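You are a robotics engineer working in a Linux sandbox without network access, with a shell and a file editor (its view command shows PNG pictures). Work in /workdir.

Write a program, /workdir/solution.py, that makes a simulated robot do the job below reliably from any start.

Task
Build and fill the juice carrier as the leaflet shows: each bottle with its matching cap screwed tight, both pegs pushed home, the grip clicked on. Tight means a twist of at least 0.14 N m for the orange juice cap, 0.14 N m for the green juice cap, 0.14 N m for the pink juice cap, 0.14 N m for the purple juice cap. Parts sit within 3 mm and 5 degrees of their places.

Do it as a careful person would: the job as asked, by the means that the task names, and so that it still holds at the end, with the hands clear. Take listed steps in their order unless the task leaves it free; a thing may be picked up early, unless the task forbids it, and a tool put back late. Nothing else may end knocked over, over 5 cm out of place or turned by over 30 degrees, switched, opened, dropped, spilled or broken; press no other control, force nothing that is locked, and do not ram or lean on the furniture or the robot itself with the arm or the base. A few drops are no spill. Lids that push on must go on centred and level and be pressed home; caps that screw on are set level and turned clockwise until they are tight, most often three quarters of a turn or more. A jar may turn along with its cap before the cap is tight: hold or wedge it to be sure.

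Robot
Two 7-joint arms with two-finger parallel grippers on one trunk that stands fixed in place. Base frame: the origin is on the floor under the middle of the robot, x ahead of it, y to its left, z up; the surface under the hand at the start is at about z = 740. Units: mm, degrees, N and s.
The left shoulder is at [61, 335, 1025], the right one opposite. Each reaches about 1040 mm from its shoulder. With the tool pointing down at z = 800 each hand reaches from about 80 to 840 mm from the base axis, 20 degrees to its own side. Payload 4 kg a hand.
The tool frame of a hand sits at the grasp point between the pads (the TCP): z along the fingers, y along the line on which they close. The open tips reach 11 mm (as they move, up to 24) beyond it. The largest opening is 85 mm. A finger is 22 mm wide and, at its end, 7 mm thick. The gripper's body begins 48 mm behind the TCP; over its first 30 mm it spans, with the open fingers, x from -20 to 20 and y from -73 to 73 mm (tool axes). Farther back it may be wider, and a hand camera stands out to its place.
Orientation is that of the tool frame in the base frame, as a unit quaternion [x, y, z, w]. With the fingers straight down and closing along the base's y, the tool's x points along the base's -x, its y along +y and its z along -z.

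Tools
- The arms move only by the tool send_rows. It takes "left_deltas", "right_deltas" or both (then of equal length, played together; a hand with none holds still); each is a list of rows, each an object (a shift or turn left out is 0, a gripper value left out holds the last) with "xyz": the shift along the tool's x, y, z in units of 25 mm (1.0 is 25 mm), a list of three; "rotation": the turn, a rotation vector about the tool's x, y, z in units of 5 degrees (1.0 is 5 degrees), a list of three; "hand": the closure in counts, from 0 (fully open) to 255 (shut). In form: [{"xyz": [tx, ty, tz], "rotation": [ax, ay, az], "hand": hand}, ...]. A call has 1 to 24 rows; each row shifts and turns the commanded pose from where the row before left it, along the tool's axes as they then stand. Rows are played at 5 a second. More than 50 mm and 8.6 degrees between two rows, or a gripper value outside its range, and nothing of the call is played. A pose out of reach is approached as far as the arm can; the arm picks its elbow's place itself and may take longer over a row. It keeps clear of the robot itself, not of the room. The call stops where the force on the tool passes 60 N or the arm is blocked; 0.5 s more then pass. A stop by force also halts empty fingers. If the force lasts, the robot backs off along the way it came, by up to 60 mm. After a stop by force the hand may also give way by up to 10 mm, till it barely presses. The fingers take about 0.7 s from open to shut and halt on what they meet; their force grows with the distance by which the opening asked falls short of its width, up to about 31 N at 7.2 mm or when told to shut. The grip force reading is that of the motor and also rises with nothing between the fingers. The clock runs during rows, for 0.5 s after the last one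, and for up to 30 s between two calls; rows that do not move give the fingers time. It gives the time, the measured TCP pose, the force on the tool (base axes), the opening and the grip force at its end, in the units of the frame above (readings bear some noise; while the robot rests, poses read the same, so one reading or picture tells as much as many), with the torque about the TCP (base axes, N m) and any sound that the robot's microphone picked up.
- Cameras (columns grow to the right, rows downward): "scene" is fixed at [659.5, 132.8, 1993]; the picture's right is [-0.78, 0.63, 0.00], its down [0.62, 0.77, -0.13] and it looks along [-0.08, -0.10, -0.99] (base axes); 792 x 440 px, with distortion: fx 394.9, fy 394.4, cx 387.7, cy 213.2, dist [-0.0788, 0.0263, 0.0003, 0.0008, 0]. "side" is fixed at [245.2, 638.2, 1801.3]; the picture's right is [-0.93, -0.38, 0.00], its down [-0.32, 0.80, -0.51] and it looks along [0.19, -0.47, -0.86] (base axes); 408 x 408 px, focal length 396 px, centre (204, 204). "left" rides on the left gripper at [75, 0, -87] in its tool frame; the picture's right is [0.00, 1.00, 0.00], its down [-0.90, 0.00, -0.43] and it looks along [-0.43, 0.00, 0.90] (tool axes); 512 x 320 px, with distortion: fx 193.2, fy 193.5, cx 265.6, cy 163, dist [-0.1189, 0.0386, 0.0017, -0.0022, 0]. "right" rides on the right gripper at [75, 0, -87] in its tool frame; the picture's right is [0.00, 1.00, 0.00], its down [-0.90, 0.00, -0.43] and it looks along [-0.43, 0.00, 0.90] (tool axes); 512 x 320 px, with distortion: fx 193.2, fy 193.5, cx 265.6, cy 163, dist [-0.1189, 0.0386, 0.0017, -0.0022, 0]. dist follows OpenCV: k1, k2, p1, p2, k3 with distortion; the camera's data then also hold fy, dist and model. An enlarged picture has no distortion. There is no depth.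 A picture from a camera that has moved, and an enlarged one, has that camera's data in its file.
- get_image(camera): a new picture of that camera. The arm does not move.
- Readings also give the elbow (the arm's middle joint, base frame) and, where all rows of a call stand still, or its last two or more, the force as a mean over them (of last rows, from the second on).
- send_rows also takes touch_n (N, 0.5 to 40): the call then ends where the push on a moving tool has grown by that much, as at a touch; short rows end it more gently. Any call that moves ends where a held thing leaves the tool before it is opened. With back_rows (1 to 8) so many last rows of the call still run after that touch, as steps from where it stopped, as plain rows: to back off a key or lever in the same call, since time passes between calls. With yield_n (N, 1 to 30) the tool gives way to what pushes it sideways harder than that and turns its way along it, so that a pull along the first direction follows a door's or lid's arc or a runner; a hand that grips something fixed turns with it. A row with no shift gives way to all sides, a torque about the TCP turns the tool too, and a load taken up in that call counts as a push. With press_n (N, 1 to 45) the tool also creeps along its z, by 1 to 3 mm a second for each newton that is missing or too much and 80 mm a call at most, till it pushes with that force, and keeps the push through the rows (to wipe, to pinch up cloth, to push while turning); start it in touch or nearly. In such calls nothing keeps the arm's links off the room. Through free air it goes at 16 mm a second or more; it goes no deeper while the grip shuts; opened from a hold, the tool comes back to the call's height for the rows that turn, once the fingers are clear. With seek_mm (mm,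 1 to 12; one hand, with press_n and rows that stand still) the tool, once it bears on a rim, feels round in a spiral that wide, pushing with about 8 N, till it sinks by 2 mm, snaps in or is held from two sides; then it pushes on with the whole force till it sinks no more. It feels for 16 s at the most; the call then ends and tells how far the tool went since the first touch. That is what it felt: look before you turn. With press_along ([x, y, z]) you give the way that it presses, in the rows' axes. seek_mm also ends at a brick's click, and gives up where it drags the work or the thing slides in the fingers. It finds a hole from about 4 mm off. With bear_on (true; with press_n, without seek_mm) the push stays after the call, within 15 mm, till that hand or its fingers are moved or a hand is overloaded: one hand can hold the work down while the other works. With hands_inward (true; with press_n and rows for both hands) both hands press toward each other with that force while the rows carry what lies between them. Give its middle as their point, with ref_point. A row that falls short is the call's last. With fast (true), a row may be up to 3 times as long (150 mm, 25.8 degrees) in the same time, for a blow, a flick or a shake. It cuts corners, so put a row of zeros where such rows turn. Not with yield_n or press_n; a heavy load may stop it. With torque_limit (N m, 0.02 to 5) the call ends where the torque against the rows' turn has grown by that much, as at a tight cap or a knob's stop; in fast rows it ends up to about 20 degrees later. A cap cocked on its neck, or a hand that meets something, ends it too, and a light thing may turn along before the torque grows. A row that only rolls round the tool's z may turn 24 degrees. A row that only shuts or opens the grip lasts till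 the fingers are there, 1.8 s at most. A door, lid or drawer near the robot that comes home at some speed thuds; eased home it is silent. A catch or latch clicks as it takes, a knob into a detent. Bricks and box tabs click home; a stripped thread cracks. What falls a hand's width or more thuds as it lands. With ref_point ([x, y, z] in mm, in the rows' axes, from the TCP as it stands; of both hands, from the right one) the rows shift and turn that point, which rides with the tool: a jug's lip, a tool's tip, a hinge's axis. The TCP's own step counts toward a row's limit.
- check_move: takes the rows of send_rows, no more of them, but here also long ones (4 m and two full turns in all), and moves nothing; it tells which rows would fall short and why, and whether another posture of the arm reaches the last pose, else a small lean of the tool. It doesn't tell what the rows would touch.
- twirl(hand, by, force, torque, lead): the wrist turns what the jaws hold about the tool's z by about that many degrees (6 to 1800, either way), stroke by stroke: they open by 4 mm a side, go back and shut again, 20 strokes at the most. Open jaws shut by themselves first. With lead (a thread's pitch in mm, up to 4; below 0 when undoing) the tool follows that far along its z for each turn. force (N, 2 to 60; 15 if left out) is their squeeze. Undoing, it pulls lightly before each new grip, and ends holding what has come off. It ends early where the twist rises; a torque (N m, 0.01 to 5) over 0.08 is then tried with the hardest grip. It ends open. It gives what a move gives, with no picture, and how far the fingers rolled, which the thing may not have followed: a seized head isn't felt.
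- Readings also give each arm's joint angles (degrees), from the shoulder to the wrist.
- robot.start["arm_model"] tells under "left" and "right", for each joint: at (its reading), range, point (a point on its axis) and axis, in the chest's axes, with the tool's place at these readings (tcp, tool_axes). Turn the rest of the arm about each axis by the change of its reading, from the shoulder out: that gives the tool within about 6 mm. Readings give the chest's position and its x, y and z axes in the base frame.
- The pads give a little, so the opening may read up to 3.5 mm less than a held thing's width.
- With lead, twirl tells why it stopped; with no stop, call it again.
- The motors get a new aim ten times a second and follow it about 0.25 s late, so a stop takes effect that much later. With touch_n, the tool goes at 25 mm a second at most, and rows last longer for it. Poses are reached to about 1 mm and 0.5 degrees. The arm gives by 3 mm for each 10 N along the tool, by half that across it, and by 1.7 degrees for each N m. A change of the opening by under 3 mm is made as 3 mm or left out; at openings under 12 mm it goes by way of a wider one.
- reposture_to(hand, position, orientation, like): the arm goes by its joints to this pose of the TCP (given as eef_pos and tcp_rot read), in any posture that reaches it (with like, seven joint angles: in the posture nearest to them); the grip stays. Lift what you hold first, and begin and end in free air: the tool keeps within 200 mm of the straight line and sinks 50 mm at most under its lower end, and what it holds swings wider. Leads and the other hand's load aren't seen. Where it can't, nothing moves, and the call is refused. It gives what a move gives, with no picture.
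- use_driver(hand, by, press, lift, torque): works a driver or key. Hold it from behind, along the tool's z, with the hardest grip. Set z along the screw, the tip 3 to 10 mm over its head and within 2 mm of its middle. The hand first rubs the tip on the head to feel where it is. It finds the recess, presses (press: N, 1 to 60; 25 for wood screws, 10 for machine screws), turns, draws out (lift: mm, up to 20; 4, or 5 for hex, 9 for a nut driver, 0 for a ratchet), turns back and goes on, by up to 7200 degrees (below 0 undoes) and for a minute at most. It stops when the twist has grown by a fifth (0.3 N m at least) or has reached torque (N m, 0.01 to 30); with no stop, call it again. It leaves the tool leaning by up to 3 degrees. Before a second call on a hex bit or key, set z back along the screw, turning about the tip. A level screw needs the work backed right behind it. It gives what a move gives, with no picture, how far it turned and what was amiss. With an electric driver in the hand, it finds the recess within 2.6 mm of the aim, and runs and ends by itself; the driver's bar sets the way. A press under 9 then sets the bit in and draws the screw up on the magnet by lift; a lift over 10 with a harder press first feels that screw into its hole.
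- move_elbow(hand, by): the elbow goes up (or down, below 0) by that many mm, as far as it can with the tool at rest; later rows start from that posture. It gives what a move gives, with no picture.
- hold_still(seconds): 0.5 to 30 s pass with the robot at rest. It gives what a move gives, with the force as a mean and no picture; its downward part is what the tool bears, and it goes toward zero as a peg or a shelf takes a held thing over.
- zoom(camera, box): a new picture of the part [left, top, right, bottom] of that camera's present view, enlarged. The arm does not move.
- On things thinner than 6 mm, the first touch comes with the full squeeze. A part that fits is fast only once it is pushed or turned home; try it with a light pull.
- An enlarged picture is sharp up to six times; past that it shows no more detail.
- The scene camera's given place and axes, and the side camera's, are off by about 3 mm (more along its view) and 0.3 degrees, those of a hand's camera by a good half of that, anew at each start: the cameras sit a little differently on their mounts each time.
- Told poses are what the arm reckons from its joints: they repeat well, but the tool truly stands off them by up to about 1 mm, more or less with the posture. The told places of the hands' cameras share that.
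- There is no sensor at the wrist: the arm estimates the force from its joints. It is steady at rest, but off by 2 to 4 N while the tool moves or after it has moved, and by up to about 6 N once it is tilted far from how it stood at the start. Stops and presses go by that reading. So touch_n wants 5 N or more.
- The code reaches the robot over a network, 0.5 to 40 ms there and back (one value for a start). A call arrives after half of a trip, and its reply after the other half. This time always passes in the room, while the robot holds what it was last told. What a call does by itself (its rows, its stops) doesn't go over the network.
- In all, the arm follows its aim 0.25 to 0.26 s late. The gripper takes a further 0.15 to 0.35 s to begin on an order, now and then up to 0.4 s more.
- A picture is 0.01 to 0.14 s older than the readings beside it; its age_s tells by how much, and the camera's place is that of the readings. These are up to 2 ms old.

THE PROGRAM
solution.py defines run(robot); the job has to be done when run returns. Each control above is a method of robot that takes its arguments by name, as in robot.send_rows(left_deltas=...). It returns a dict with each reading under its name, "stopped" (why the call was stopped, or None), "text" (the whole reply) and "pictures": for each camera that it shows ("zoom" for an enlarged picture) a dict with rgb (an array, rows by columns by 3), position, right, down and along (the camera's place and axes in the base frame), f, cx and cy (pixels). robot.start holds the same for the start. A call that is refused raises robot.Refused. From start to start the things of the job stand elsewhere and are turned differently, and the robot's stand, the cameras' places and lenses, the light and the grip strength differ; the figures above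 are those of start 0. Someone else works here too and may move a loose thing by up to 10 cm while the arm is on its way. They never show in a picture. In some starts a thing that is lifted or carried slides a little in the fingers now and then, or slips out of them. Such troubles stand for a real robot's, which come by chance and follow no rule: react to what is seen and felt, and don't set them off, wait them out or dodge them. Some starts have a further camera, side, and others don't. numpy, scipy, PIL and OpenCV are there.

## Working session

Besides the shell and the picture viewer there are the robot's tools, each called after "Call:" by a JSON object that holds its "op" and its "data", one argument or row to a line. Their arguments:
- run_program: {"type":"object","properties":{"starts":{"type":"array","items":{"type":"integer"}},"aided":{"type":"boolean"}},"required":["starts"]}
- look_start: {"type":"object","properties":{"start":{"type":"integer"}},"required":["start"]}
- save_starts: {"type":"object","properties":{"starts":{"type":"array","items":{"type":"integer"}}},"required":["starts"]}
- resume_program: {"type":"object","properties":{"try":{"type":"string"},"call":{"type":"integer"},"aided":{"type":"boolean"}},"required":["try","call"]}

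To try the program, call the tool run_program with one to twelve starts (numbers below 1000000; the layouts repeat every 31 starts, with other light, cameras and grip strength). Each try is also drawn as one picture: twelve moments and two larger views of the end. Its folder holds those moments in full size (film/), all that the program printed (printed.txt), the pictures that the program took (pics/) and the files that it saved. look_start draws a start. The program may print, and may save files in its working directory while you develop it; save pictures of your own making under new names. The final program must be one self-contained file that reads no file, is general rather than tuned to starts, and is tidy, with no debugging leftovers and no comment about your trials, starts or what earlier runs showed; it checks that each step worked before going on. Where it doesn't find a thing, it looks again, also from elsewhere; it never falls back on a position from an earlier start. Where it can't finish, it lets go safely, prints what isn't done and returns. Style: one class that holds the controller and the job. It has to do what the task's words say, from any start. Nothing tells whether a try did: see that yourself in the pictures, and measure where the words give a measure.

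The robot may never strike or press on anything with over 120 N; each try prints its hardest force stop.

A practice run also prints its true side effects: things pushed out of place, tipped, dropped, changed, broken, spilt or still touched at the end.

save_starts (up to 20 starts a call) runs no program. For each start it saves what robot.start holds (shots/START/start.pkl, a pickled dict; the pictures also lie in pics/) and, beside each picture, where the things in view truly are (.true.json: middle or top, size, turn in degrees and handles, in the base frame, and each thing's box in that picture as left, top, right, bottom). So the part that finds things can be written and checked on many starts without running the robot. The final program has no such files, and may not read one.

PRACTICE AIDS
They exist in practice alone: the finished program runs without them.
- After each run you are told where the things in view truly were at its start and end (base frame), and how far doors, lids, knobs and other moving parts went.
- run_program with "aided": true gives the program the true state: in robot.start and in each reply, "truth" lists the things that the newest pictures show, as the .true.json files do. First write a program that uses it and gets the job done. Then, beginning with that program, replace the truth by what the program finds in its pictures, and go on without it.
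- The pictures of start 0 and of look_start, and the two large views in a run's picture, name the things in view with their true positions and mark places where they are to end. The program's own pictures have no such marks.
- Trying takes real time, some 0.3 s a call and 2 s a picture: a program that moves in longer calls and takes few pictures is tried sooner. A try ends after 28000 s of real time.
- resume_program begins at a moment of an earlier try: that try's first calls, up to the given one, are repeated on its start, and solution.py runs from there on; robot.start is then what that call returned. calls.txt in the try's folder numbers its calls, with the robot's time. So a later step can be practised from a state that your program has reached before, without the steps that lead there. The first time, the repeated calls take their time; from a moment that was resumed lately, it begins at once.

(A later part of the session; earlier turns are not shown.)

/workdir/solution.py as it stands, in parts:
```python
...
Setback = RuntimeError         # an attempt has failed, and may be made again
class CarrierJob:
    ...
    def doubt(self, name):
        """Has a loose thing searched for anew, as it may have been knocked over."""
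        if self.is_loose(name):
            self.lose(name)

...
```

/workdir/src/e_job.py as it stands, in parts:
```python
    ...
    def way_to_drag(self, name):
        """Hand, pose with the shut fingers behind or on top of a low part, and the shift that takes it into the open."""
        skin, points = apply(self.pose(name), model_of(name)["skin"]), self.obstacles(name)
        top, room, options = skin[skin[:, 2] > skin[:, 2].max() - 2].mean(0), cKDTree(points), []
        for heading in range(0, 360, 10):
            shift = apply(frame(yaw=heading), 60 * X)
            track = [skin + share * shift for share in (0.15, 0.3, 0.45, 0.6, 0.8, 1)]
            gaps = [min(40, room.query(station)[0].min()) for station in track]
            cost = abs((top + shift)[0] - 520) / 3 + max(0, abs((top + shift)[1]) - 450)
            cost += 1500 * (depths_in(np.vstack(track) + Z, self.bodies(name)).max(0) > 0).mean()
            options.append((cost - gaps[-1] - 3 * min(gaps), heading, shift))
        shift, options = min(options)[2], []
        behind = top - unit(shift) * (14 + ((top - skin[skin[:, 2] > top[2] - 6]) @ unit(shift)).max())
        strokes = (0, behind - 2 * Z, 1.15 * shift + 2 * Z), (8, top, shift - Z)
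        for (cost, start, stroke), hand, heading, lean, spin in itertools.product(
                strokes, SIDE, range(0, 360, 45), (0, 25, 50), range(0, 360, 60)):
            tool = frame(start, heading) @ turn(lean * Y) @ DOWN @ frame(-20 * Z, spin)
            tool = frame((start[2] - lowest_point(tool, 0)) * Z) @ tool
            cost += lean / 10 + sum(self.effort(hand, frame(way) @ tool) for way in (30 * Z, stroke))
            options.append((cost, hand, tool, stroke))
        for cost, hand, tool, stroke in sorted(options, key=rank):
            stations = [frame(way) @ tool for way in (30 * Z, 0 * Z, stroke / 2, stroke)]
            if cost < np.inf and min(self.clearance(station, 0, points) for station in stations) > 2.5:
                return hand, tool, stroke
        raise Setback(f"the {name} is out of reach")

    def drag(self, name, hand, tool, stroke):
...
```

```bash
cd /workdir && sed -n 258,495p src/e_job.py
```

```text
        (name, held), other = self.held[hand], OTHER[hand]
        self.carry(hand, self.pose(hosts[-1]) @ place)
        seated = self.pose(hosts[-1]) @ seat @ inv(held)
        watched = self.watch(other, name, [seated, seated @ frame(-70 * Z)])
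        for _ in range(3):
            self.carry(hand, self.pose(hosts[-1]) @ place)
            views = [self.picture(hand, self.corners(name, *hosts), 3)]
            for host in hosts:
                self.observe(host, views, 1.5, 1.5)
            self.check_load(hand, [*views, self.side_view(other, hosts[0], name)] if watched else views)
            error = inv(self.pose(hosts[-1]) @ place) @ self.pose(name)
            if norm(rotvec_of(error)) > 15:
                raise Setback(f"the {name} has turned in the fingers")
            if norm(place_of(error)) < 7 and norm(rotvec_of(error)) < 4:
                return

    def ease_in(self, hand, start, depth, radius):
        """Lowers the held part from that pose in small loops, so that it finds the edges of its opening.

        A slat's loops are longer than wide, as its ends are hard to see. Returns whether the part sank freely.
        """
        name, back = self.held[hand][0], inv(self.held[hand][1])
        radii = np.array([radius + (kind_of(name) == "slat"), radius])
        self.slide(hand, start @ back, 15)
        height, poses = self.tool(hand)[2, 3], []
        for k, share in enumerate(np.linspace(0, 1, 3 * int(depth) + 1)[1:]):
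            x, y = radii * (np.cos(1.25 * k), np.sin(1.25 * k)) * min(1, 3 * np.sin(np.pi * share))
            poses.append(start @ frame((x, y, -depth * share)) @ back)
        return self.follow(hand, poses, touch_n=8) and height - self.tool(hand)[2, 3] > depth - 1.8

    def feed(self, hand, goal, mouths):
        """Lowers the held part into its seat, circling at the heights of the mouths and wherever it catches."""
        name, mouths, catches = self.held[hand][0], list(mouths), 0
        while catches < 3:
            if mouths:
                start = goal @ frame((mouths.pop(0) + 2) * Z)
                free = self.pose(name)[2, 3] < start[2, 3] + 8 or self.lower(hand, start) < 2
                free = free and self.ease_in(hand, start, min(7, start[2, 3] - goal[2, 3]), 1 + 0.6 * catches)
            else:
                free = self.lower(hand, goal @ frame(-1 * Z)) < 4
                if free:
                    return True
            if not free:
                catches += 1
                mouths.insert(0, self.pose(name)[2, 3] - goal[2, 3] + 3)
        return False

    def misfit(self, hand, name, seat):
        """Looks at a part in the carrier and notes its pose. Returns that pose relative to its seat."""
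        views = [self.picture(hand, self.corners("base", name), 5)]
        self.observe("base", views, 3, 2)
        self.things[name] = self.pose("base") @ seat
        if norm(place_of(self.aim[OTHER[hand]]) - place_of(self.pose(name))) < 400:
            views.append(self.side_view(OTHER[hand], "base", name))
        crooked = [self.pose(name) @ about(63 * side * X, turn(side * angle * Y))
                   for side in (-1, 1) for angle in (8, 16, 24, 32) if kind_of(name) == "slat"]
        result = fit_twice(model_of(name), self.pose(name), views, (1.5, 1.5, 1.5, 1, 1, 2), (6, 3, 6, 2, 3, 4),
                           others=self.bodies(name), rivals=crooked)
        result["share"] = paint_share(views[0], model_of(name), paint_of(name), result["pose"], self.bodies(name))
        self.seen(name, views, result)
        if result["weakest"] < 0.38 or result["share"] < 0.12:
            self.lose(name)
            raise Setback(f"the {name} is not in its seat")
        self.things[name] = result["pose"]
        self.astray.pop(name, None)
        return inv(self.pose("base") @ seat) @ result["pose"]

    def confirm(self, name, seats, tolerance):
        """Counts a part as built if it was seen within so many mm and degrees of a seat. Returns whether it was."""
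        for goal in self.seats(name, *seats):
            error = inv(goal) @ self.pose(name)
            if max(norm(place_of(error)), norm(rotvec_of(error))) < tolerance:
                self.things[name] = goal
                self.built.append(name)
        return name in self.built

    # -------------------------------------------------------------- fallen parts

    def resting(self, name, pose):
        """The part turned like that pose, on the table over the origin."""
        pose = frame(-place_of(pose)) @ pose
        return frame((self.table - apply(pose, model_of(name)["corners"])[:, 2].min()) * Z) @ pose

    def pinches_for(self, name, *poses):
        """The holds in which the hand comes from above when the part has any of these poses."""
        return [hold for hold in pinches(kind_of(name)) if all(from_above(pose, hold, self.table) for pose in poses)]

    def way_to_rest(self, name, rest, later):
        """Cost, hand, grasp, goal and start of the best way to lay a fallen part down in that way on a free place.

        The place is one from which the part can well be turned on, into one of the later rests.
        """
        goals = [place @ frame(-self.table * Z) @ rest for place in self.free_places(name)]
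        holds = [(extra + hold["cost"], inv(rest) @ pose @ hold["pose"], hold) for extra, other in later
                 for pose in same_poses(name, rest) for hold in self.pinches_for(name, other, pose)]
        holds = [{**hold, "cost": cost, "pose": tool, "pick": tool} for cost, tool, hold in sorted(holds, key=rank)]
        costs = [self.choose(name, goal, [goal], holds[:40])[0] for goal in goals]
        goals = [goal for goal, cost in zip(goals, costs) if cost <= min(costs) + 6]
        options = [(*self.choose(name, pose, goals, self.pinches_for(name, rest, pose)), pose)
                   for pose in same_poses(name, self.pose(name))]
        return min(options, key=rank)

    def turn_up(self, name):
        """Stands a fallen part upright, with one hand or from hand to hand; or else lays it down so that it can be."""
        pose, upright = self.pose(name), [(0, frame(self.table * Z))]
        sides = [(25, self.resting(name, turn(rotvec))) for rotvec in SIDE_TURNS.get(kind_of(name), [])]
        options = []
        for rests, later in ((upright, []), (sides, upright), ([(50, self.resting(name, pose))], upright + sides),
                             ([(100, self.resting(name, pose))], [])):
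            for extra, rest in rests:
                if all(option[0] > extra for option in options):
                    cost, *way = self.way_to_rest(name, rest, later)
                    options.append((cost + extra, *way))
        if name in RACK_SLOTS:
            holds = [hold for hold in self.pinches_for(name, pose)
                     if hold["width"] > 6 and partners(name, hold["pose"], hold["width"])]
            cost, hand, hold, _ = self.choose(name, pose, [pose], holds)
            options.append((cost / 2 + 15, hand, hold, None, pose))
        cost, hand, hold, goal, self.things[name] = min(options, key=rank)
        if cost == np.inf:
            self.make_room(name)
        elif goal is not None:
            self.relocate(name, hand, hold, goal)
        else:
            self.take(hand, name, hold)
            self.hand_over(hand)
            self.put_aside(OTHER[hand])

    def meeting(self, giver):
        """The pose in the air at which the other hand can best take over the held board, and its hold."""
        (name, held), taker = self.held[giver], OTHER[giver]
        points, options = self.obstacles(name)[::2], []
        for hold in partners(name, inv(held), round(self.gap(giver))):
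            level = swing(-inv(held)[:3, 2] - hold["pose"][:3, 2], Z) @ frame(-model_of(name)["middle"])
            for x, y, height, yaw in itertools.product((380, 480), (-120, 0, 120), (90, 170, 260), range(0, 360, 20)):
                pose = frame((x, y, self.table + height), yaw) @ level
                tools = {giver: pose @ inv(held), taker: pose @ hold["pose"]}
                cost = sum(self.effort(hand, tools[hand] @ frame(-back * Z)) for hand in SIDE for back in (0, 85))
                options.append((cost + hold["cost"] + height / 50, tools, pose, hold))
        for cost, tools, pose, hold in sorted(options, key=rank):
            if cost < np.inf and arms_apart(tools) > 200 and all(
                    self.clearance(tools[hand], 60, points, self.held[hand]) > 25 for hand in SIDE):
                return pose, hold
        raise Setback(f"there is no room to hand over the {name}")

    def hand_over(self, giver):
        name, taker = self.held[giver][0], OTHER[giver]
        pose, hold = self.meeting(giver)
        self.carry(giver, pose)
        self.prepare(taker, pose @ hold["pose"])
        self.travel(taker, pose @ hold["pose"] @ frame(-85 * Z), 85)
        self.check_load(giver, [self.picture(hand, self.corners(name), 15) for hand in SIDE])
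        self.grip(taker, name, hold)
        self.held[giver] = None
        self.set_gap(giver, self.gap(giver) + 16)
        self.slide(giver, self.aim[giver] @ frame(-70 * Z), 20)
        self.park(giver)

    # -------------------------------------------------------------- the steps of the leaflet

    def working_place(self):
        """A place for the base that both hands reach well, and the loose things that are in the way there."""
        room = np.array([[(-92, -88, 0), (92, 88, 40)], [(-100, -135, 60), (100, 135, 300)]], float)
        bodies = {name: apply(pose, model_of(name)["skin"][::3]) for name, pose in self.things.items()
                  if name != "base"}
        options = []
        for x, y in itertools.product(range(400, 541, 20), range(-100, 61, 20)):
            spot = frame((x, y, self.table), 105)
            free = {name: box_distance(apply(inv(spot), points), room) for name, points in bodies.items()}
            blocking = [name for name in free if free[name] < 3]
            cost = norm((x - 450, 1.5 * y)) + 4 * max(0, 20 - min(v for v in free.values() if v >= 3))
            cost += sum(1e4 if name in ("leaflet", "rack", *self.racked) else 110 for name in blocking)
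            options.append((cost, spot, blocking))
        return min(options, key=rank)[1:]

    def place_base(self, name):
        """Brings the base within reach of both hands, with its peg holes to the left and right."""
        if self.scene_error is None:
            before = self.pose(name)
            hand = "left" if before[1, 3] > 0 else "right"
            self.inspect(hand, name, upright_tool(hand, place_of(before) + 190 * Z), 8, 3)
            self.scene_error = frame((place_of(self.pose(name)) - place_of(before)) * (1, 1, 0))
            self.things.update({other: self.scene_error @ pose for other, pose in self.things.items() if other != name})
        spot, blocking = self.working_place()
        for other in blocking:
            self.relocate(other, *self.way_from(other, spot)[1:])
            self.survey(name)
        error = inv(spot) @ self.pose(name)
        if norm(place_of(error)) > 8 or abs(wrap(yaw_of(error), 180)) > 6:
            hand, *move = self.choose(name, self.pose(name), [spot, spot @ frame(yaw=180)], GRASPS[name])[1:]
            self.relocate(name, hand, *move)
        for hand in sorted(SIDE, key=lambda hand: abs(self.aim[hand][1, 3])):
            self.calibrate(hand)

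    def insert(self, name, seats, mouths, aside, slant=0.0):
        """Takes a part and lowers it into one of the seats in the base.

        It is lined up that far aside of the seat. With a slant it goes in foot outward, along the outer walls.
        """
        if self.confirm(name, seats, 3):                   # it has slipped out of the fingers into its place
            return
        hand, hold, goal = self.plan(name, self.seats(name, *seats), mouths[0] + 8)
        seat = inv(self.pose("base")) @ goal
        outward = np.sign(place_of(seat) + 1)
        chute = moved(seat, frame(place_of(seat)), slant * np.r_[0.75 * outward, np.cross(outward, Z)])
        above = chute @ frame((mouths[0] + 8) * Z)
        if is_level(goal @ hold["pose"]):
            self.inspect(hand, "base", upright_tool(hand, place_of(self.pose("base")) + 200 * Z))
        self.take(hand, name, hold)
        self.bound_for[name] = [seat]
        for _ in range(3):
            self.line_up(hand, ["base"], frame(aside * outward) @ above, seat)
            self.carry(hand, self.pose("base") @ above)
            if self.feed(hand, self.pose("base") @ chute, mouths):
                break
            self.slide(hand, self.pose("base") @ above @ inv(self.held[hand][1]), 15)
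        else:
            raise Setback(f"the {name} does not go in")
        if slant:
            self.slide(hand, self.aim[hand] @ self.held[hand][1] @ inv(chute) @ seat @ inv(self.held[hand][1]), 3)
        self.let_go(hand, hold["width"] + 8, 70)
        self.misfit(hand, name, seat)
        if not self.confirm(name, [seat], 5):
            raise Setback(f"the {name} does not sit right")

    def free_seats(self, name, seats):
        taken = [place_of(inv(self.pose("base")) @ self.pose(other)) for other in self.built
                 if kind_of(other) == kind_of(name)]
        return [seat for seat in seats if all(norm(place_of(seat) - place) > 25 for place in taken)]

    def fit_slat(self, name):
        height = 12 if "plain" in name else 42
        seats = self.free_seats(name, [frame((0, y, height)) for y in (62.25, -62.25)])
        self.insert(name, seats, (78 - height,), 25 * Y)

    def fit_divider(self, name):
        seat = frame(12 * Z, 90)
        if name in self.racked and abs((inv(self.pose("rack")) @ self.pose(name))[0, 3]) < 20:
```

```bash
cd /workdir && python3 - <<'E'
p='src/e_job.py'; s=open(p).read()
s=s.replace('''                return hand, tool, stroke
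        raise Setback(f"the {name} is out of reach")''','''                return hand, tool, stroke
        self.doubt(name)
        raise Setback(f"the {name} is out of reach")''')
s=s.replace('"""Hand, pose with the shut fingers behind or on top of a low part, and the shift that takes it into the open."""','"""Hand, pose with the shut fingers behind or on a low part, and the stroke that takes it into the open."""')
open(p,'w').write(s)
E
./final.sh && cp -r src tmp/src_ctx14a && cp solution.py tmp/solution_run067.py; grep -nE "open\(|pickle|truth|import " solution.py; python3 -c "print([105107+1148*k for k in range(12)],[ (105107+1148*k)%31 for k in range(12)])"; ls runs | sed 's/.*_start//' | sort -un | tr '\n' ' '
```

```text
ok 2263
5:import contextlib
6:import functools
7:import itertools
8:import operator
10:import cv2
11:import numpy as np
12:from scipy.ndimage import gaussian_filter, map_coordinates
13:from scipy.optimize import least_squares
14:from scipy.spatial import ConvexHull, cKDTree
15:from scipy.spatial.transform import Rotation
[105107, 106255, 107403, 108551, 109699, 110847, 111995, 113143, 114291, 115439, 116587, 117735] [17, 18, 19, 20, 21, 22, 23, 24, 25, 26, 27, 28]
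0 1 2 3 4 5 6 7 8 9 10 11 12 13 14 15 16 17 18 19 20 21 22 23 24 25 26 27 28 29 30 47 311 937 1248 2179 3110 4030 5585 6206 7132 9303 12404 15511 18612 21713 24814 27915 31016 40004 40105 40206 40307 40408 40509 50003 51151 52299 53447 54595 55743 56891 58039 59187 60335 61483 62017 62631 63779 64927 66075 67223 68371 69519 70667 71815 72963 74111 75259 76407 77555 78703 79851 80999 82147 83295 84443 85591 86739 87887 89035 90183 91331 92479 93018 93627 94775 95923 97071 98219 99367 99999 100000 100001 100002 100003 100515 101151 101663 102299 102811 103447 103959 200001 201010 202019 203028 204037 205046 206055 207064 208073 
```

Call:
{"op": "run_program", "data": {
  "starts": [105107,106255,107403,108551,109699,110847,111995,113143,114291,115439,116587,117735]
}}

```text
start 105107: the program ran to its end; ended at 1491 s after 732 calls; force stops 0; side effects: none; picture: runs/067_start105107/film.png
truly, at the start (base frame, mm): carrier base middle [483.0, 37.0, 779.0], turned 136.0 degrees; plain slat middle [590.0, 296.0, 767.0], turned -94.0 degrees; green slat middle [555.0, 298.0, 767.0], turned -94.0 degrees; plain slat middle [659.0, 292.0, 767.0], turned -94.0 degrees; green slat middle [625.0, 294.0, 767.0], turned -94.0 degrees; cross divider middle [694.0, 290.0, 782.0], turned -94.0 degrees; handle board middle [734.0, 287.0, 844.0], turned -94.0 degrees; locking peg middle [724.0, 406.0, 748.0], turned -81.0 degrees; locking peg middle [632.0, 418.0, 748.0], turned -123.0 degrees; mango juice bottle middle [570.0, -135.0, 799.0], turned 106.0 degrees; lime juice bottle middle [692.0, 85.0, 799.0], turned 11.0 degrees; guava juice bottle middle [760.0, -43.0, 799.0], turned 151.0 degrees; grape juice bottle middle [433.0, -262.0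, 799.0], turned -12.0 degrees; orange juice cap middle [517.0, -376.0, 747.0], turned -23.0 degrees; green juice cap middle [473.0, -172.0, 747.0], turned -81.0 degrees; pink juice cap middle [527.0, -452.0, 747.0], turned 161.0 degrees
truly, at the end (base frame, mm): carrier base middle [442.0, 1.0, 779.0], turned -79.0 degrees; plain slat middle [504.0, 12.0, 767.0], turned -79.0 degrees; green slat middle [504.0, 13.0, 797.0], turned -79.0 degrees; plain slat middle [381.0, -11.0, 767.0], turned -79.0 degrees; green slat middle [381.0, -12.0, 797.0], turned -79.0 degrees; cross divider middle [442.0, 0.0, 782.0], turned 11.0 degrees; handle board middle [442.0, 0.0, 844.0], turned -79.0 degrees; locking peg middle [456.0, -68.0, 800.0], turned -79.0 degrees; locking peg middle [428.0, 70.0, 800.0], turned 101.0 degrees; mango juice bottle middle [403.0, 26.0, 811.0], turned -169.0 degrees; lime juice bottle middle [417.0, -37.0, 811.0], turned 10.0 degrees; guava juice bottle middle [483.0, -24.0, 811.0], turned 101.0 degrees; grape juice bottle middle [470.0, 39.0, 811.0], turned 11.0 degrees; orange juice cap middle [403.0, 26.0, 865.0], turned -131.0 degrees; green juice cap middle [417.0, -37.0, 865.0], turned -71.0 degrees; pink juice cap middle [483.0, -24.0, 865.0], turned -98.0 degrees
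The carrier is built and filled.

start 106255: the program ran to its end; ended at 1583 s after 704 calls; force stops 0; side effects: none; picture: runs/067_start106255/film.png
truly, at the start (base frame, mm): carrier base middle [550.0, 34.0, 779.0], turned -14.0 degrees; plain slat middle [531.0, 320.0, 767.0], turned -95.0 degrees; green slat middle [496.0, 323.0, 767.0], turned -95.0 degrees; plain slat middle [601.0, 315.0, 767.0], turned -95.0 degrees; green slat middle [566.0, 318.0, 767.0], turned -95.0 degrees; cross divider middle [636.0, 312.0, 782.0], turned -95.0 degrees; handle board middle [676.0, 309.0, 844.0], turned -95.0 degrees; locking peg middle [833.0, 428.0, 748.0], turned -27.0 degrees; locking peg middle [705.0, 509.0, 748.0], turned -97.0 degrees; mango juice bottle middle [750.0, -4.0, 799.0], turned 160.0 degrees; lime juice bottle middle [679.0, 174.0, 799.0], turned -5.0 degrees; guava juice bottle middle [520.0, -263.0, 799.0], turned -130.0 degrees; grape juice bottle middle [524.0, -365.0, 799.0], turned 134.0 degrees; orange juice cap middle [590.0, -163.0, 747.0], turned 60.0 degrees; green juice cap middle [615.0, -301.0, 747.0], turned -84.0 degrees; pink juice cap middle [619.0, -378.0, 747.0], turned -50.0 degrees
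truly, at the end (base frame, mm): carrier base middle [449.0, 6.0, 779.0], turned 86.0 degrees; plain slat middle [511.0, 1.0, 767.0], turned -94.0 degrees; green slat middle [511.0, 1.0, 797.0], turned -94.0 degrees; plain slat middle [386.0, 10.0, 767.0], turned -94.0 degrees; green slat middle [386.0, 10.0, 797.0], turned -94.0 degrees; cross divider middle [449.0, 6.0, 782.0], turned -4.0 degrees; handle board middle [449.0, 6.0, 844.0], turned -94.0 degrees; locking peg middle [443.0, -64.0, 799.0], turned -94.0 degrees; locking peg middle [454.0, 76.0, 800.0], turned 86.0 degrees; mango juice bottle middle [418.0, 40.0, 811.0], turned 85.0 degrees; lime juice bottle middle [413.0, -23.0, 811.0], turned -5.0 degrees; guava juice bottle middle [480.0, -28.0, 811.0], turned -96.0 degrees; grape juice bottle middle [485.0, 36.0, 811.0], turned 175.0 degrees; orange juice cap middle [418.0, 40.0, 865.0], turned -37.0 degrees; green juice cap middle [413.0, -23.0, 865.0], turned 150.0 degrees; pink juice cap middle [480.0, -28.0, 865.0], turned -114.0 degrees
peg 1: the peg 1 slipped out of the fingers
peg 1: the fingers missed the peg 1
The carrier is built and filled.

start 107403: the program ran to its end; ended at 1678 s after 785 calls; force stops 0; side effects: none; picture: runs/067_start107403/film.png
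truly, at the start (base frame, mm): carrier base middle [539.0, -53.0, 779.0], turned 177.0 degrees; plain slat middle [625.0, 274.0, 767.0], turned -99.0 degrees; green slat middle [590.0, 280.0, 767.0], turned -99.0 degrees; plain slat middle [694.0, 263.0, 767.0], turned -99.0 degrees; green slat middle [659.0, 269.0, 767.0], turned -99.0 degrees; cross divider middle [728.0, 258.0, 782.0], turned -99.0 degrees; handle board middle [768.0, 251.0, 844.0], turned -99.0 degrees; locking peg middle [670.0, 381.0, 748.0], turned -34.0 degrees; locking peg middle [634.0, 110.0, 748.0], turned -25.0 degrees; mango juice bottle middle [712.0, -306.0, 799.0], turned -67.0 degrees; lime juice bottle middle [651.0, -212.0, 799.0], turned 167.0 degrees; guava juice bottle middle [684.0, -105.0, 799.0], turned -151.0 degrees; grape juice bottle middle [540.0, -194.0, 799.0], turned 97.0 degrees; orange juice cap middle [832.0, -255.0, 747.0], turned -95.0 degrees; green juice cap middle [654.0, -504.0, 747.0], turned 100.0 degrees; pink juice cap middle [640.0, -285.0, 747.0], turned 167.0 degrees
truly, at the end (base frame, mm): carrier base middle [450.0, 1.0, 779.0], turned -89.0 degrees; plain slat middle [387.0, 0.0, 767.0], turned -89.0 degrees; green slat middle [387.0, -1.0, 797.0], turned -89.0 degrees; plain slat middle [512.0, 2.0, 767.0], turned -89.0 degrees; green slat middle [512.0, 2.0, 797.0], turned -89.0 degrees; cross divider middle [450.0, 1.0, 782.0], turned -179.0 degrees; handle board middle [450.0, 0.0, 844.0], turned -89.0 degrees; locking peg middle [449.0, 71.0, 800.0], turned 91.0 degrees; locking peg middle [451.0, -70.0, 800.0], turned -90.0 degrees; mango juice bottle middle [484.0, -30.0, 811.0], turned -1.0 degrees; lime juice bottle middle [482.0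, 33.0, 811.0], turned 180.0 degrees; guava juice bottle middle [416.0, 32.0, 811.0], turned 0.0 degrees; grape juice bottle middle [418.0, -31.0, 811.0], turned 180.0 degrees; orange juice cap middle [484.0, -30.0, 865.0], turned -156.0 degrees; green juice cap middle [482.0, 33.0, 865.0], turned -52.0 degrees; pink juice cap middle [416.0, 32.0, 865.0], turned 44.0 degrees
pink bottle: the pink bottle is not in its seat
pink cap: the fingers missed the pink cap
The carrier is built and filled.

start 108551: the program ran to its end; ended at 1508 s after 715 calls; force stops 0; side effects: none; picture: runs/067_start108551/film.png
truly, at the start (base frame, mm): carrier base middle [508.0, 50.0, 779.0], turned 173.0 degrees; plain slat middle [610.0, 329.0, 767.0], turned -124.0 degrees; green slat middle [581.0, 349.0, 767.0], turned -124.0 degrees; plain slat middle [668.0, 290.0, 767.0], turned -124.0 degrees; green slat middle [639.0, 310.0, 767.0], turned -124.0 degrees; cross divider middle [697.0, 271.0, 782.0], turned -124.0 degrees; handle board middle [730.0, 248.0, 844.0], turned -124.0 degrees; locking peg middle [492.0, 362.0, 748.0], turned -136.0 degrees; locking peg middle [425.0, 247.0, 748.0], turned 78.0 degrees; mango juice bottle middle [680.0, -368.0, 799.0], turned 180.0 degrees; lime juice bottle middle [753.0, -319.0, 799.0], turned 0.0 degrees; guava juice bottle middle [745.0, -69.0, 799.0], turned 156.0 degrees; grape juice bottle middle [715.0, 100.0, 799.0], turned 40.0 degrees; orange juice cap middle [606.0, -357.0, 747.0], turned 99.0 degrees; green juice cap middle [673.0, -299.0, 747.0], turned 104.0 degrees; pink juice cap middle [757.0, -191.0, 747.0], turned 103.0 degrees
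truly, at the end (base frame, mm): carrier base middle [444.0, 4.0, 779.0], turned -86.0 degrees; plain slat middle [506.0, 8.0, 767.0], turned 94.0 degrees; green slat middle [506.0, 8.0, 797.0], turned 94.0 degrees; plain slat middle [381.0, 1.0, 767.0], turned 94.0 degrees; green slat middle [381.0, 0.0, 797.0], turned 94.0 degrees; cross divider middle [444.0, 4.0, 782.0], turned -176.0 degrees; handle board middle [444.0, 4.0, 844.0], turned -86.0 degrees; locking peg middle [439.0, 75.0, 800.0], turned 94.0 degrees; locking peg middle [448.0, -66.0, 800.0], turned -87.0 degrees; mango juice bottle middle [408.0, 34.0, 811.0], turned -88.0 degrees; lime juice bottle middle [414.0, -29.0, 811.0], turned 92.0 degrees; guava juice bottle middle [479.0, -25.0, 811.0], turned -178.0 degrees; grape juice bottle middle [476.0, 39.0, 811.0], turned 3.0 degrees; orange juice cap middle [408.0, 34.0, 865.0], turned -47.0 degrees; green juice cap middle [414.0, -29.0, 865.0], turned 45.0 degrees; pink juice cap middle [479.0, -25.0, 865.0], turned 15.0 degrees
The carrier is built and filled.

start 109699: the program ran to its end; ended at 1532 s after 755 calls; force stops 0; side effects: none; picture: runs/067_start109699/film.png
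truly, at the start (base frame, mm): carrier base middle [516.0, -53.0, 779.0], turned -104.0 degrees; plain slat middle [471.0, 356.0, 767.0], turned -101.0 degrees; green slat middle [437.0, 362.0, 767.0], turned -101.0 degrees; plain slat middle [540.0, 343.0, 767.0], turned -101.0 degrees; green slat middle [505.0, 350.0, 767.0], turned -101.0 degrees; cross divider middle [574.0, 337.0, 782.0], turned -101.0 degrees; handle board middle [614.0, 330.0, 844.0], turned -101.0 degrees; locking peg middle [465.0, 481.0, 748.0], turned 20.0 degrees; locking peg middle [601.0, 518.0, 748.0], turned -28.0 degrees; mango juice bottle middle [585.0, 185.0, 799.0], turned -180.0 degrees; lime juice bottle middle [785.0, -125.0, 799.0], turned 29.0 degrees; guava juice bottle middle [395.0, -260.0, 799.0], turned -173.0 degrees; grape juice bottle middle [682.0, -121.0, 799.0], turned -153.0 degrees; orange juice cap middle [662.0, -240.0, 747.0], turned 23.0 degrees; green juice cap middle [798.0, -235.0, 747.0], turned -65.0 degrees; pink juice cap middle [576.0, -366.0, 747.0], turned 48.0 degrees
truly, at the end (base frame, mm): carrier base middle [446.0, 1.0, 779.0], turned -87.0 degrees; plain slat middle [383.0, -2.0, 767.0], turned -87.0 degrees; green slat middle [383.0, -2.0, 797.0], turned -87.0 degrees; plain slat middle [508.0, 4.0, 767.0], turned -87.0 degrees; green slat middle [508.0, 4.0, 797.0], turned -87.0 degrees; cross divider middle [446.0, 1.0, 782.0], turned -177.0 degrees; handle board middle [446.0, 0.0, 844.0], turned -87.0 degrees; locking peg middle [449.0, -69.0, 799.0], turned -87.0 degrees; locking peg middle [443.0, 71.0, 799.0], turned 93.0 degrees; mango juice bottle middle [481.0, -28.0, 811.0], turned -89.0 degrees; lime juice bottle middle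 [478.0, 35.0, 811.0], turned 92.0 degrees; guava juice bottle middle [409.0, 31.0, 811.0], turned -89.0 degrees; grape juice bottle middle [414.0, -32.0, 811.0], turned -89.0 degrees; orange juice cap middle [481.0, -28.0, 865.0], turned -10.0 degrees; green juice cap middle [478.0, 35.0, 865.0], turned 123.0 degrees; pink juice cap middle [409.0, 31.0, 865.0], turned -40.0 degrees
green cap: the fingers missed the green cap
The carrier is built and filled.

start 110847: the program ran to its end; ended at 1581 s after 769 calls; force stops 0; side effects: none; picture: runs/067_start110847/film.png
truly, at the start (base frame, mm): carrier base middle [619.0, 87.0, 779.0], turned -100.0 degrees; plain slat middle [514.0, 332.0, 767.0], turned -103.0 degrees; green slat middle [479.0, 340.0, 767.0], turned -103.0 degrees; plain slat middle [582.0, 316.0, 767.0], turned -103.0 degrees; green slat middle [548.0, 324.0, 767.0], turned -103.0 degrees; cross divider middle [616.0, 309.0, 782.0], turned -103.0 degrees; handle board middle [655.0, 300.0, 844.0], turned -103.0 degrees; locking peg middle [491.0, 551.0, 748.0], turned 61.0 degrees; locking peg middle [661.0, 475.0, 748.0], turned -71.0 degrees; mango juice bottle middle [748.0, -198.0, 799.0], turned 174.0 degrees; lime juice bottle middle [447.0, -5.0, 799.0], turned -58.0 degrees; guava juice bottle middle [644.0, -265.0, 799.0], turned -17.0 degrees; grape juice bottle middle [759.0, -40.0, 799.0], turned -107.0 degrees; orange juice cap middle [495.0, -221.0, 747.0], turned 68.0 degrees; green juice cap middle [594.0, -50.0, 747.0], turned 12.0 degrees; pink juice cap middle [534.0, -396.0, 747.0], turned -24.0 degrees
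truly, at the end (base frame, mm): carrier base middle [449.0, -2.0, 779.0], turned -89.0 degrees; plain slat middle [386.0, -3.0, 767.0], turned -89.0 degrees; green slat middle [386.0, -3.0, 797.0], turned -89.0 degrees; plain slat middle [512.0, -1.0, 767.0], turned -89.0 degrees; green slat middle [512.0, -1.0, 797.0], turned -89.0 degrees; cross divider middle [449.0, -1.0, 782.0], turned -179.0 degrees; handle board middle [449.0, -2.0, 844.0], turned -89.0 degrees; locking peg middle [447.0, 69.0, 800.0], turned 91.0 degrees; locking peg middle [450.0, -72.0, 799.0], turned -90.0 degrees; mango juice bottle middle [483.0, -32.0, 811.0], turned -90.0 degrees; lime juice bottle middle [481.0, 30.0, 811.0], turned 0.0 degrees; guava juice bottle middle [413.0, 30.0, 811.0], turned -1.0 degrees; grape juice bottle middle [416.0, -34.0, 811.0], turned -90.0 degrees; orange juice cap middle [483.0, -32.0, 865.0], turned 38.0 degrees; green juice cap middle [481.0, 30.0, 865.0], turned 12.0 degrees; pink juice cap middle [413.0, 30.0, 865.0], turned -55.0 degrees
green cap: the fingers missed the green cap
The carrier is built and filled.

start 111995: the program ran to its end; ended at 1697 s after 821 calls; force stops 0; side effects: none; picture: runs/067_start111995/film.png
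truly, at the start (base frame, mm): carrier base middle [630.0, -70.0, 779.0], turned 3.0 degrees; plain slat middle [613.0, 182.0, 767.0], turned -87.0 degrees; green slat middle [578.0, 181.0, 767.0], turned -87.0 degrees; plain slat middle [683.0, 185.0, 767.0], turned -87.0 degrees; green slat middle [648.0, 184.0, 767.0], turned -87.0 degrees; cross divider middle [718.0, 187.0, 782.0], turned -87.0 degrees; handle board middle [758.0, 189.0, 844.0], turned -87.0 degrees; locking peg middle [455.0, 244.0, 748.0], turned 108.0 degrees; locking peg middle [926.0, 220.0, 748.0], turned -42.0 degrees; mango juice bottle middle [666.0, 60.0, 799.0], turned -33.0 degrees; lime juice bottle middle [782.0, 54.0, 799.0], turned -167.0 degrees; guava juice bottle middle [555.0, -286.0, 799.0], turned -19.0 degrees; grape juice bottle middle [457.0, -141.0, 799.0], turned -131.0 degrees; orange juice cap middle [608.0, -440.0, 747.0], turned -172.0 degrees; green juice cap middle [455.0, -437.0, 747.0], turned 88.0 degrees; pink juice cap middle [453.0, -249.0, 747.0], turned -156.0 degrees
truly, at the end (base frame, mm): carrier base middle [421.0, 0.0, 779.0], turned 91.0 degrees; plain slat middle [358.0, -1.0, 767.0], turned -89.0 degrees; green slat middle [358.0, -1.0, 797.0], turned -89.0 degrees; plain slat middle [483.0, 1.0, 767.0], turned -89.0 degrees; green slat middle [483.0, 0.0, 797.0], turned -89.0 degrees; cross divider middle [421.0, 0.0, 782.0], turned -179.0 degrees; handle board middle [421.0, 0.0, 844.0], turned -89.0 degrees; locking peg middle [420.0, 70.0, 800.0], turned 91.0 degrees; locking peg middle [422.0, -70.0, 800.0], turned -90.0 degrees; mango juice bottle middle [456.0, -31.0, 811.0], turned 0.0 degrees; lime juice bottle middle [454.0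, 32.0, 811.0], turned 89.0 degrees; guava juice bottle middle [387.0, 31.0, 811.0], turned 89.0 degrees; grape juice bottle middle [388.0, -32.0, 811.0], turned -90.0 degrees; orange juice cap middle [456.0, -31.0, 865.0], turned 129.0 degrees; green juice cap middle [454.0, 32.0, 865.0], turned 25.0 degrees; pink juice cap middle [387.0, 31.0, 865.0], turned -127.0 degrees
pink bottle: the pink bottle slipped out of the fingers
pink bottle: there was no room to grip the pink bottle
pink bottle: the pink bottle slipped out of the fingers
The carrier is built and filled.

start 113143: the program ran to its end; ended at 1543 s after 742 calls; force stops 0; side effects: none; picture: runs/067_start113143/film.png
truly, at the start (base frame, mm): carrier base middle [577.0, 119.0, 779.0], turned -101.0 degrees; plain slat middle [590.0, 356.0, 767.0], turned -80.0 degrees; green slat middle [556.0, 350.0, 767.0], turned -80.0 degrees; plain slat middle [659.0, 367.0, 767.0], turned -80.0 degrees; green slat middle [625.0, 362.0, 767.0], turned -80.0 degrees; cross divider middle [694.0, 373.0, 782.0], turned -80.0 degrees; handle board middle [733.0, 380.0, 844.0], turned -80.0 degrees; locking peg middle [487.0, 279.0, 748.0], turned -74.0 degrees; locking peg middle [430.0, 267.0, 748.0], turned -31.0 degrees; mango juice bottle middle [562.0, -141.0, 799.0], turned 12.0 degrees; lime juice bottle middle [676.0, -299.0, 799.0], turned -21.0 degrees; guava juice bottle middle [714.0, 126.0, 799.0], turned -69.0 degrees; grape juice bottle middle [420.0, 65.0, 799.0], turned -104.0 degrees; orange juice cap middle [702.0, -113.0, 747.0], turned 118.0 degrees; green juice cap middle [502.0, -256.0, 747.0], turned -164.0 degrees; pink juice cap middle [477.0, -47.0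, 747.0], turned 135.0 degrees
truly, at the end (base frame, mm): carrier base middle [444.0, -2.0, 779.0], turned -96.0 degrees; plain slat middle [382.0, 5.0, 767.0], turned -96.0 degrees; green slat middle [382.0, 5.0, 797.0], turned -96.0 degrees; plain slat middle [506.0, -9.0, 767.0], turned -96.0 degrees; green slat middle [506.0, -8.0, 797.0], turned -96.0 degrees; cross divider middle [444.0, -2.0, 782.0], turned -6.0 degrees; handle board middle [444.0, -2.0, 844.0], turned -96.0 degrees; locking peg middle [452.0, 68.0, 800.0], turned 84.0 degrees; locking peg middle [436.0, -71.0, 799.0], turned -96.0 degrees; mango juice bottle middle [474.0, -36.0, 811.0], turned 82.0 degrees; lime juice bottle middle [481.0, 27.0, 811.0], turned -8.0 degrees; guava juice bottle middle [415.0, 34.0, 811.0], turned -98.0 degrees; grape juice bottle middle [408.0, -29.0, 811.0], turned -98.0 degrees; orange juice cap middle [474.0, -36.0, 865.0], turned 50.0 degrees; green juice cap middle [481.0, 27.0, 865.0], turned 67.0 degrees; pink juice cap middle [415.0, 34.0, 865.0], turned 67.0 degrees
The carrier is built and filled.

start 114291: the program ran to its end; ended at 1603 s after 775 calls; force stops 0; side effects: none; picture: runs/067_start114291/film.png
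truly, at the start (base frame, mm): carrier base middle [558.0, -23.0, 779.0], turned 4.0 degrees; plain slat middle [701.0, 202.0, 767.0], turned -91.0 degrees; green slat middle [666.0, 202.0, 767.0], turned -91.0 degrees; plain slat middle [771.0, 200.0, 767.0], turned -91.0 degrees; green slat middle [736.0, 201.0, 767.0], turned -91.0 degrees; cross divider middle [806.0, 199.0, 782.0], turned -91.0 degrees; handle board middle [846.0, 198.0, 844.0], turned -91.0 degrees; locking peg middle [583.0, 109.0, 748.0], turned -84.0 degrees; locking peg middle [520.0, 92.0, 748.0], turned -175.0 degrees; mango juice bottle middle [454.0, -199.0, 799.0], turned 69.0 degrees; lime juice bottle middle [658.0, -316.0, 799.0], turned 175.0 degrees; guava juice bottle middle [775.0, 19.0, 799.0], turned -178.0 degrees; grape juice bottle middle [690.0, -425.0, 799.0], turned 98.0 degrees; orange juice cap middle [475.0, -269.0, 747.0], turned 179.0 degrees; green juice cap middle [804.0, -477.0, 747.0], turned -50.0 degrees; pink juice cap middle [718.0, -230.0, 747.0], turned -14.0 degrees
truly, at the end (base frame, mm): carrier base middle [409.0, -5.0, 779.0], turned 93.0 degrees; plain slat middle [346.0, -9.0, 767.0], turned -87.0 degrees; green slat middle [346.0, -9.0, 797.0], turned -87.0 degrees; plain slat middle [472.0, -1.0, 767.0], turned -87.0 degrees; green slat middle [471.0, -1.0, 797.0], turned -87.0 degrees; cross divider middle [409.0, -5.0, 782.0], turned 3.0 degrees; handle board middle [409.0, -5.0, 844.0], turned -87.0 degrees; locking peg middle [405.0, 65.0, 799.0], turned 94.0 degrees; locking peg middle [413.0, -75.0, 800.0], turned -87.0 degrees; mango juice bottle middle [445.0, -34.0, 811.0], turned 92.0 degrees; lime juice bottle middle [441.0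, 29.0, 811.0], turned -88.0 degrees; guava juice bottle middle [374.0, 24.0, 811.0], turned -88.0 degrees; grape juice bottle middle [378.0, -38.0, 811.0], turned -178.0 degrees; orange juice cap middle [445.0, -34.0, 865.0], turned 89.0 degrees; green juice cap middle [441.0, 29.0, 865.0], turned -19.0 degrees; pink juice cap middle [374.0, 24.0, 865.0], turned -42.0 degrees
green slat 2: the green slat 2 slipped out of the fingers
The carrier is built and filled.

start 115439: the program ran to its end; ended at 1634 s after 769 calls; force stops 0; side effects: none; picture: runs/067_start115439/film.png
truly, at the start (base frame, mm): carrier base middle [502.0, 111.0, 779.0], turned -179.0 degrees; plain slat middle [595.0, 390.0, 767.0], turned -92.0 degrees; green slat middle [560.0, 391.0, 767.0], turned -92.0 degrees; plain slat middle [665.0, 388.0, 767.0], turned -92.0 degrees; green slat middle [630.0, 389.0, 767.0], turned -92.0 degrees; cross divider middle [700.0, 387.0, 782.0], turned -92.0 degrees; handle board middle [740.0, 386.0, 844.0], turned -92.0 degrees; locking peg middle [510.0, 302.0, 748.0], turned -86.0 degrees; locking peg middle [853.0, 508.0, 748.0], turned -44.0 degrees; mango juice bottle middle [690.0, 143.0, 799.0], turned 95.0 degrees; lime juice bottle middle [381.0, -34.0, 799.0], turned 54.0 degrees; guava juice bottle middle [608.0, -116.0, 799.0], turned 81.0 degrees; grape juice bottle middle [404.0, -259.0, 799.0], turned 79.0 degrees; orange juice cap middle [714.0, -222.0, 747.0], turned 141.0 degrees; green juice cap middle [706.0, -12.0, 747.0], turned 42.0 degrees; pink juice cap middle [549.0, -205.0, 747.0], turned 20.0 degrees
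truly, at the end (base frame, mm): carrier base middle [443.0, 3.0, 779.0], turned -84.0 degrees; plain slat middle [381.0, -4.0, 767.0], turned -84.0 degrees; green slat middle [381.0, -4.0, 797.0], turned -84.0 degrees; plain slat middle [506.0, 9.0, 767.0], turned -84.0 degrees; green slat middle [506.0, 9.0, 797.0], turned -84.0 degrees; cross divider middle [443.0, 3.0, 782.0], turned -174.0 degrees; handle board middle [443.0, 3.0, 844.0], turned -84.0 degrees; locking peg middle [450.0, -68.0, 800.0], turned -85.0 degrees; locking peg middle [435.0, 72.0, 799.0], turned 96.0 degrees; mango juice bottle middle [481.0, -25.0, 811.0], turned -175.0 degrees; lime juice bottle middle [472.0, 39.0, 811.0], turned 95.0 degrees; guava juice bottle middle [405.0, 31.0, 811.0], turned 95.0 degrees; grape juice bottle middle [414.0, -33.0, 811.0], turned 96.0 degrees; orange juice cap middle [481.0, -25.0, 865.0], turned 86.0 degrees; green juice cap middle [472.0, 39.0, 865.0], turned -43.0 degrees; pink juice cap middle [405.0, 31.0, 865.0], turned -34.0 degrees
purple bottle: the purple bottle slipped out of the fingers
peg 1: the fingers missed the peg 1
The carrier is built and filled.

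start 116587: the program ran to its end; ended at 1530 s after 747 calls; force stops 0; side effects: none; picture: runs/067_start116587/film.png
truly, at the start (base frame, mm): carrier base middle [615.0, 92.0, 779.0], turned -149.0 degrees; plain slat middle [679.0, 308.0, 767.0], turned -101.0 degrees; green slat middle [645.0, 314.0, 767.0], turned -101.0 degrees; plain slat middle [748.0, 295.0, 767.0], turned -101.0 degrees; green slat middle [713.0, 301.0, 767.0], turned -101.0 degrees; cross divider middle [782.0, 288.0, 782.0], turned -101.0 degrees; handle board middle [822.0, 281.0, 844.0], turned -101.0 degrees; locking peg middle [815.0, 449.0, 748.0], turned -13.0 degrees; locking peg middle [477.0, 478.0, 748.0], turned -95.0 degrees; mango juice bottle middle [773.0, -24.0, 799.0], turned -67.0 degrees; lime juice bottle middle [638.0, -118.0, 799.0], turned 13.0 degrees; guava juice bottle middle [698.0, -356.0, 799.0], turned -5.0 degrees; grape juice bottle middle [551.0, -255.0, 799.0], turned -179.0 degrees; orange juice cap middle [736.0, -217.0, 747.0], turned 133.0 degrees; green juice cap middle [470.0, -107.0, 747.0], turned -68.0 degrees; pink juice cap middle [473.0, -215.0, 747.0], turned -133.0 degrees
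truly, at the end (base frame, mm): carrier base middle [445.0, 26.0, 779.0], turned -100.0 degrees; plain slat middle [383.0, 35.0, 767.0], turned -100.0 degrees; green slat middle [383.0, 36.0, 797.0], turned -99.0 degrees; plain slat middle [506.0, 15.0, 767.0], turned -100.0 degrees; green slat middle [506.0, 15.0, 797.0], turned -100.0 degrees; cross divider middle [445.0, 26.0, 782.0], turned 171.0 degrees; handle board middle [444.0, 26.0, 844.0], turned -100.0 degrees; locking peg middle [433.0, -44.0, 800.0], turned -100.0 degrees; locking peg middle [456.0, 95.0, 800.0], turned 81.0 degrees; mango juice bottle middle [473.0, -11.0, 811.0], turned -11.0 degrees; lime juice bottle middle [483.0, 51.0, 811.0], turned 79.0 degrees; guava juice bottle middle [416.0, 63.0, 811.0], turned 79.0 degrees; grape juice bottle middle [407.0, 0.0, 811.0], turned -100.0 degrees; orange juice cap middle [473.0, -11.0, 865.0], turned 33.0 degrees; green juice cap middle [483.0, 51.0, 865.0], turned -48.0 degrees; pink juice cap middle [416.0, 63.0, 865.0], turned 96.0 degrees
peg 2: the fingers missed the peg 2
The carrier is built and filled.

start 117735: the program ran to its end; ended at 1530 s after 741 calls; force stops 0; side effects: none; picture: runs/067_start117735/film.png
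truly, at the start (base frame, mm): carrier base middle [534.0, -26.0, 779.0], turned -45.0 degrees; plain slat middle [591.0, 247.0, 767.0], turned -90.0 degrees; green slat middle [556.0, 248.0, 767.0], turned -90.0 degrees; plain slat middle [661.0, 247.0, 767.0], turned -90.0 degrees; green slat middle [626.0, 247.0, 767.0], turned -90.0 degrees; cross divider middle [696.0, 247.0, 782.0], turned -90.0 degrees; handle board middle [736.0, 246.0, 844.0], turned -90.0 degrees; locking peg middle [738.0, 376.0, 748.0], turned -2.0 degrees; locking peg middle [537.0, 131.0, 748.0], turned -72.0 degrees; mango juice bottle middle [741.0, -1.0, 799.0], turned -44.0 degrees; lime juice bottle middle [664.0, -192.0, 799.0], turned 32.0 degrees; guava juice bottle middle [774.0, -312.0, 799.0], turned 161.0 degrees; grape juice bottle middle [426.0, -176.0, 799.0], turned 85.0 degrees; orange juice cap middle [601.0, -400.0, 747.0], turned 122.0 degrees; green juice cap middle [525.0, -250.0, 747.0], turned 6.0 degrees; pink juice cap middle [658.0, -312.0, 747.0], turned 122.0 degrees
truly, at the end (base frame, mm): carrier base middle [442.0, 3.0, 779.0], turned 101.0 degrees; plain slat middle [503.0, 15.0, 767.0], turned -79.0 degrees; green slat middle [503.0, 15.0, 797.0], turned -79.0 degrees; plain slat middle [380.0, -10.0, 767.0], turned -79.0 degrees; green slat middle [380.0, -9.0, 797.0], turned -79.0 degrees; cross divider middle [442.0, 2.0, 782.0], turned 11.0 degrees; handle board middle [442.0, 3.0, 844.0], turned -79.0 degrees; locking peg middle [428.0, 71.0, 800.0], turned 102.0 degrees; locking peg middle [456.0, -66.0, 800.0], turned -79.0 degrees; mango juice bottle middle [403.0, 28.0, 811.0], turned 11.0 degrees; lime juice bottle middle [415.0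, -35.0, 811.0], turned 101.0 degrees; guava juice bottle middle [482.0, -21.0, 811.0], turned -169.0 degrees; grape juice bottle middle [469.0, 42.0, 811.0], turned 100.0 degrees; orange juice cap middle [403.0, 28.0, 865.0], turned 102.0 degrees; green juice cap middle [415.0, -35.0, 865.0], turned 111.0 degrees; pink juice cap middle [482.0, -21.0, 865.0], turned 102.0 degrees
The carrier is built and filled.
```

```bash
cd /workdir; cat verify.py; python3 verify.py 067_start105107 067_start106255 067_start107403 067_start108551 && cp tmp/verify.png tmp/verify0.png; python3 verify.py 067_start109699 067_start110847 067_start111995 067_start113143 && cp tmp/verify.png tmp/verify1.png; python3 verify.py 067_start114291 067_start115439 067_start116587 067_start117735 && cp tmp/verify.png tmp/verify2.png
```

```text
"""verify.py runs...: the leaflet, last close-ups and the last frame of each try"""
import sys,glob,json,numpy as np,cv2
rows=[]
def fitto(im,w,h):
    s=min(w/im.shape[1],h/im.shape[0]); im=cv2.resize(im,None,fx=s,fy=s,interpolation=cv2.INTER_CUBIC if s>1 else cv2.INTER_AREA)
    o=np.zeros((h,w,3),np.uint8); o[:im.shape[0],:im.shape[1]]=im[:h,:w]; return o
def proj(d,P):
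    v=P-np.array(d['position']); z=v@np.array(d['along'])
    return np.stack([d['cx']+d['f']*(v@np.array(d['right']))/z,d['cy']+d['f']*(v@np.array(d['down']))/z],-1).astype(np.float32)
for run in sys.argv[1:]:
    fs=sorted(glob.glob(f'runs/{run}/pics/*zoom.json'),key=lambda f:int(f.split('/')[-1].split('_')[0])); ds=[json.load(open(f)) for f in fs]
    hand=[f for f,d in zip(fs,ds) if d['position'][2]<1400]
    scene=[(f,d) for f,d in zip(fs,ds) if d['position'][2]>1400]
    x,y=np.meshgrid(np.arange(1100,740,-1.),np.arange(400,-400,-1.),indexing='ij'); P=np.dstack([x,y,np.full_like(x,790)])
    top=np.zeros(x.shape+(3,),np.uint8)
    first=[(f,d) for f,d in scene if f<hand[0]][:14]
    for f,d in first:
        im=cv2.imread(f[:-4]+'png'); uv=proj(d,P); ok=(uv>0).all(2)&(uv<np.array(im.shape[1::-1])-1).all(2)
        top[ok]=cv2.remap(im,uv[...,0],uv[...,1],cv2.INTER_CUBIC)[ok]
    ims=[fitto(top,530,240)]+[fitto(cv2.imread(f[:-4]+'png'),380,240) for f in (hand[-2],hand[-1])]
    row=np.hstack(ims); cv2.putText(row,run,(4,16),0,0.6,(0,255,255),2); rows.append(row)
cv2.imwrite('tmp/verify.png',np.vstack(rows))
```

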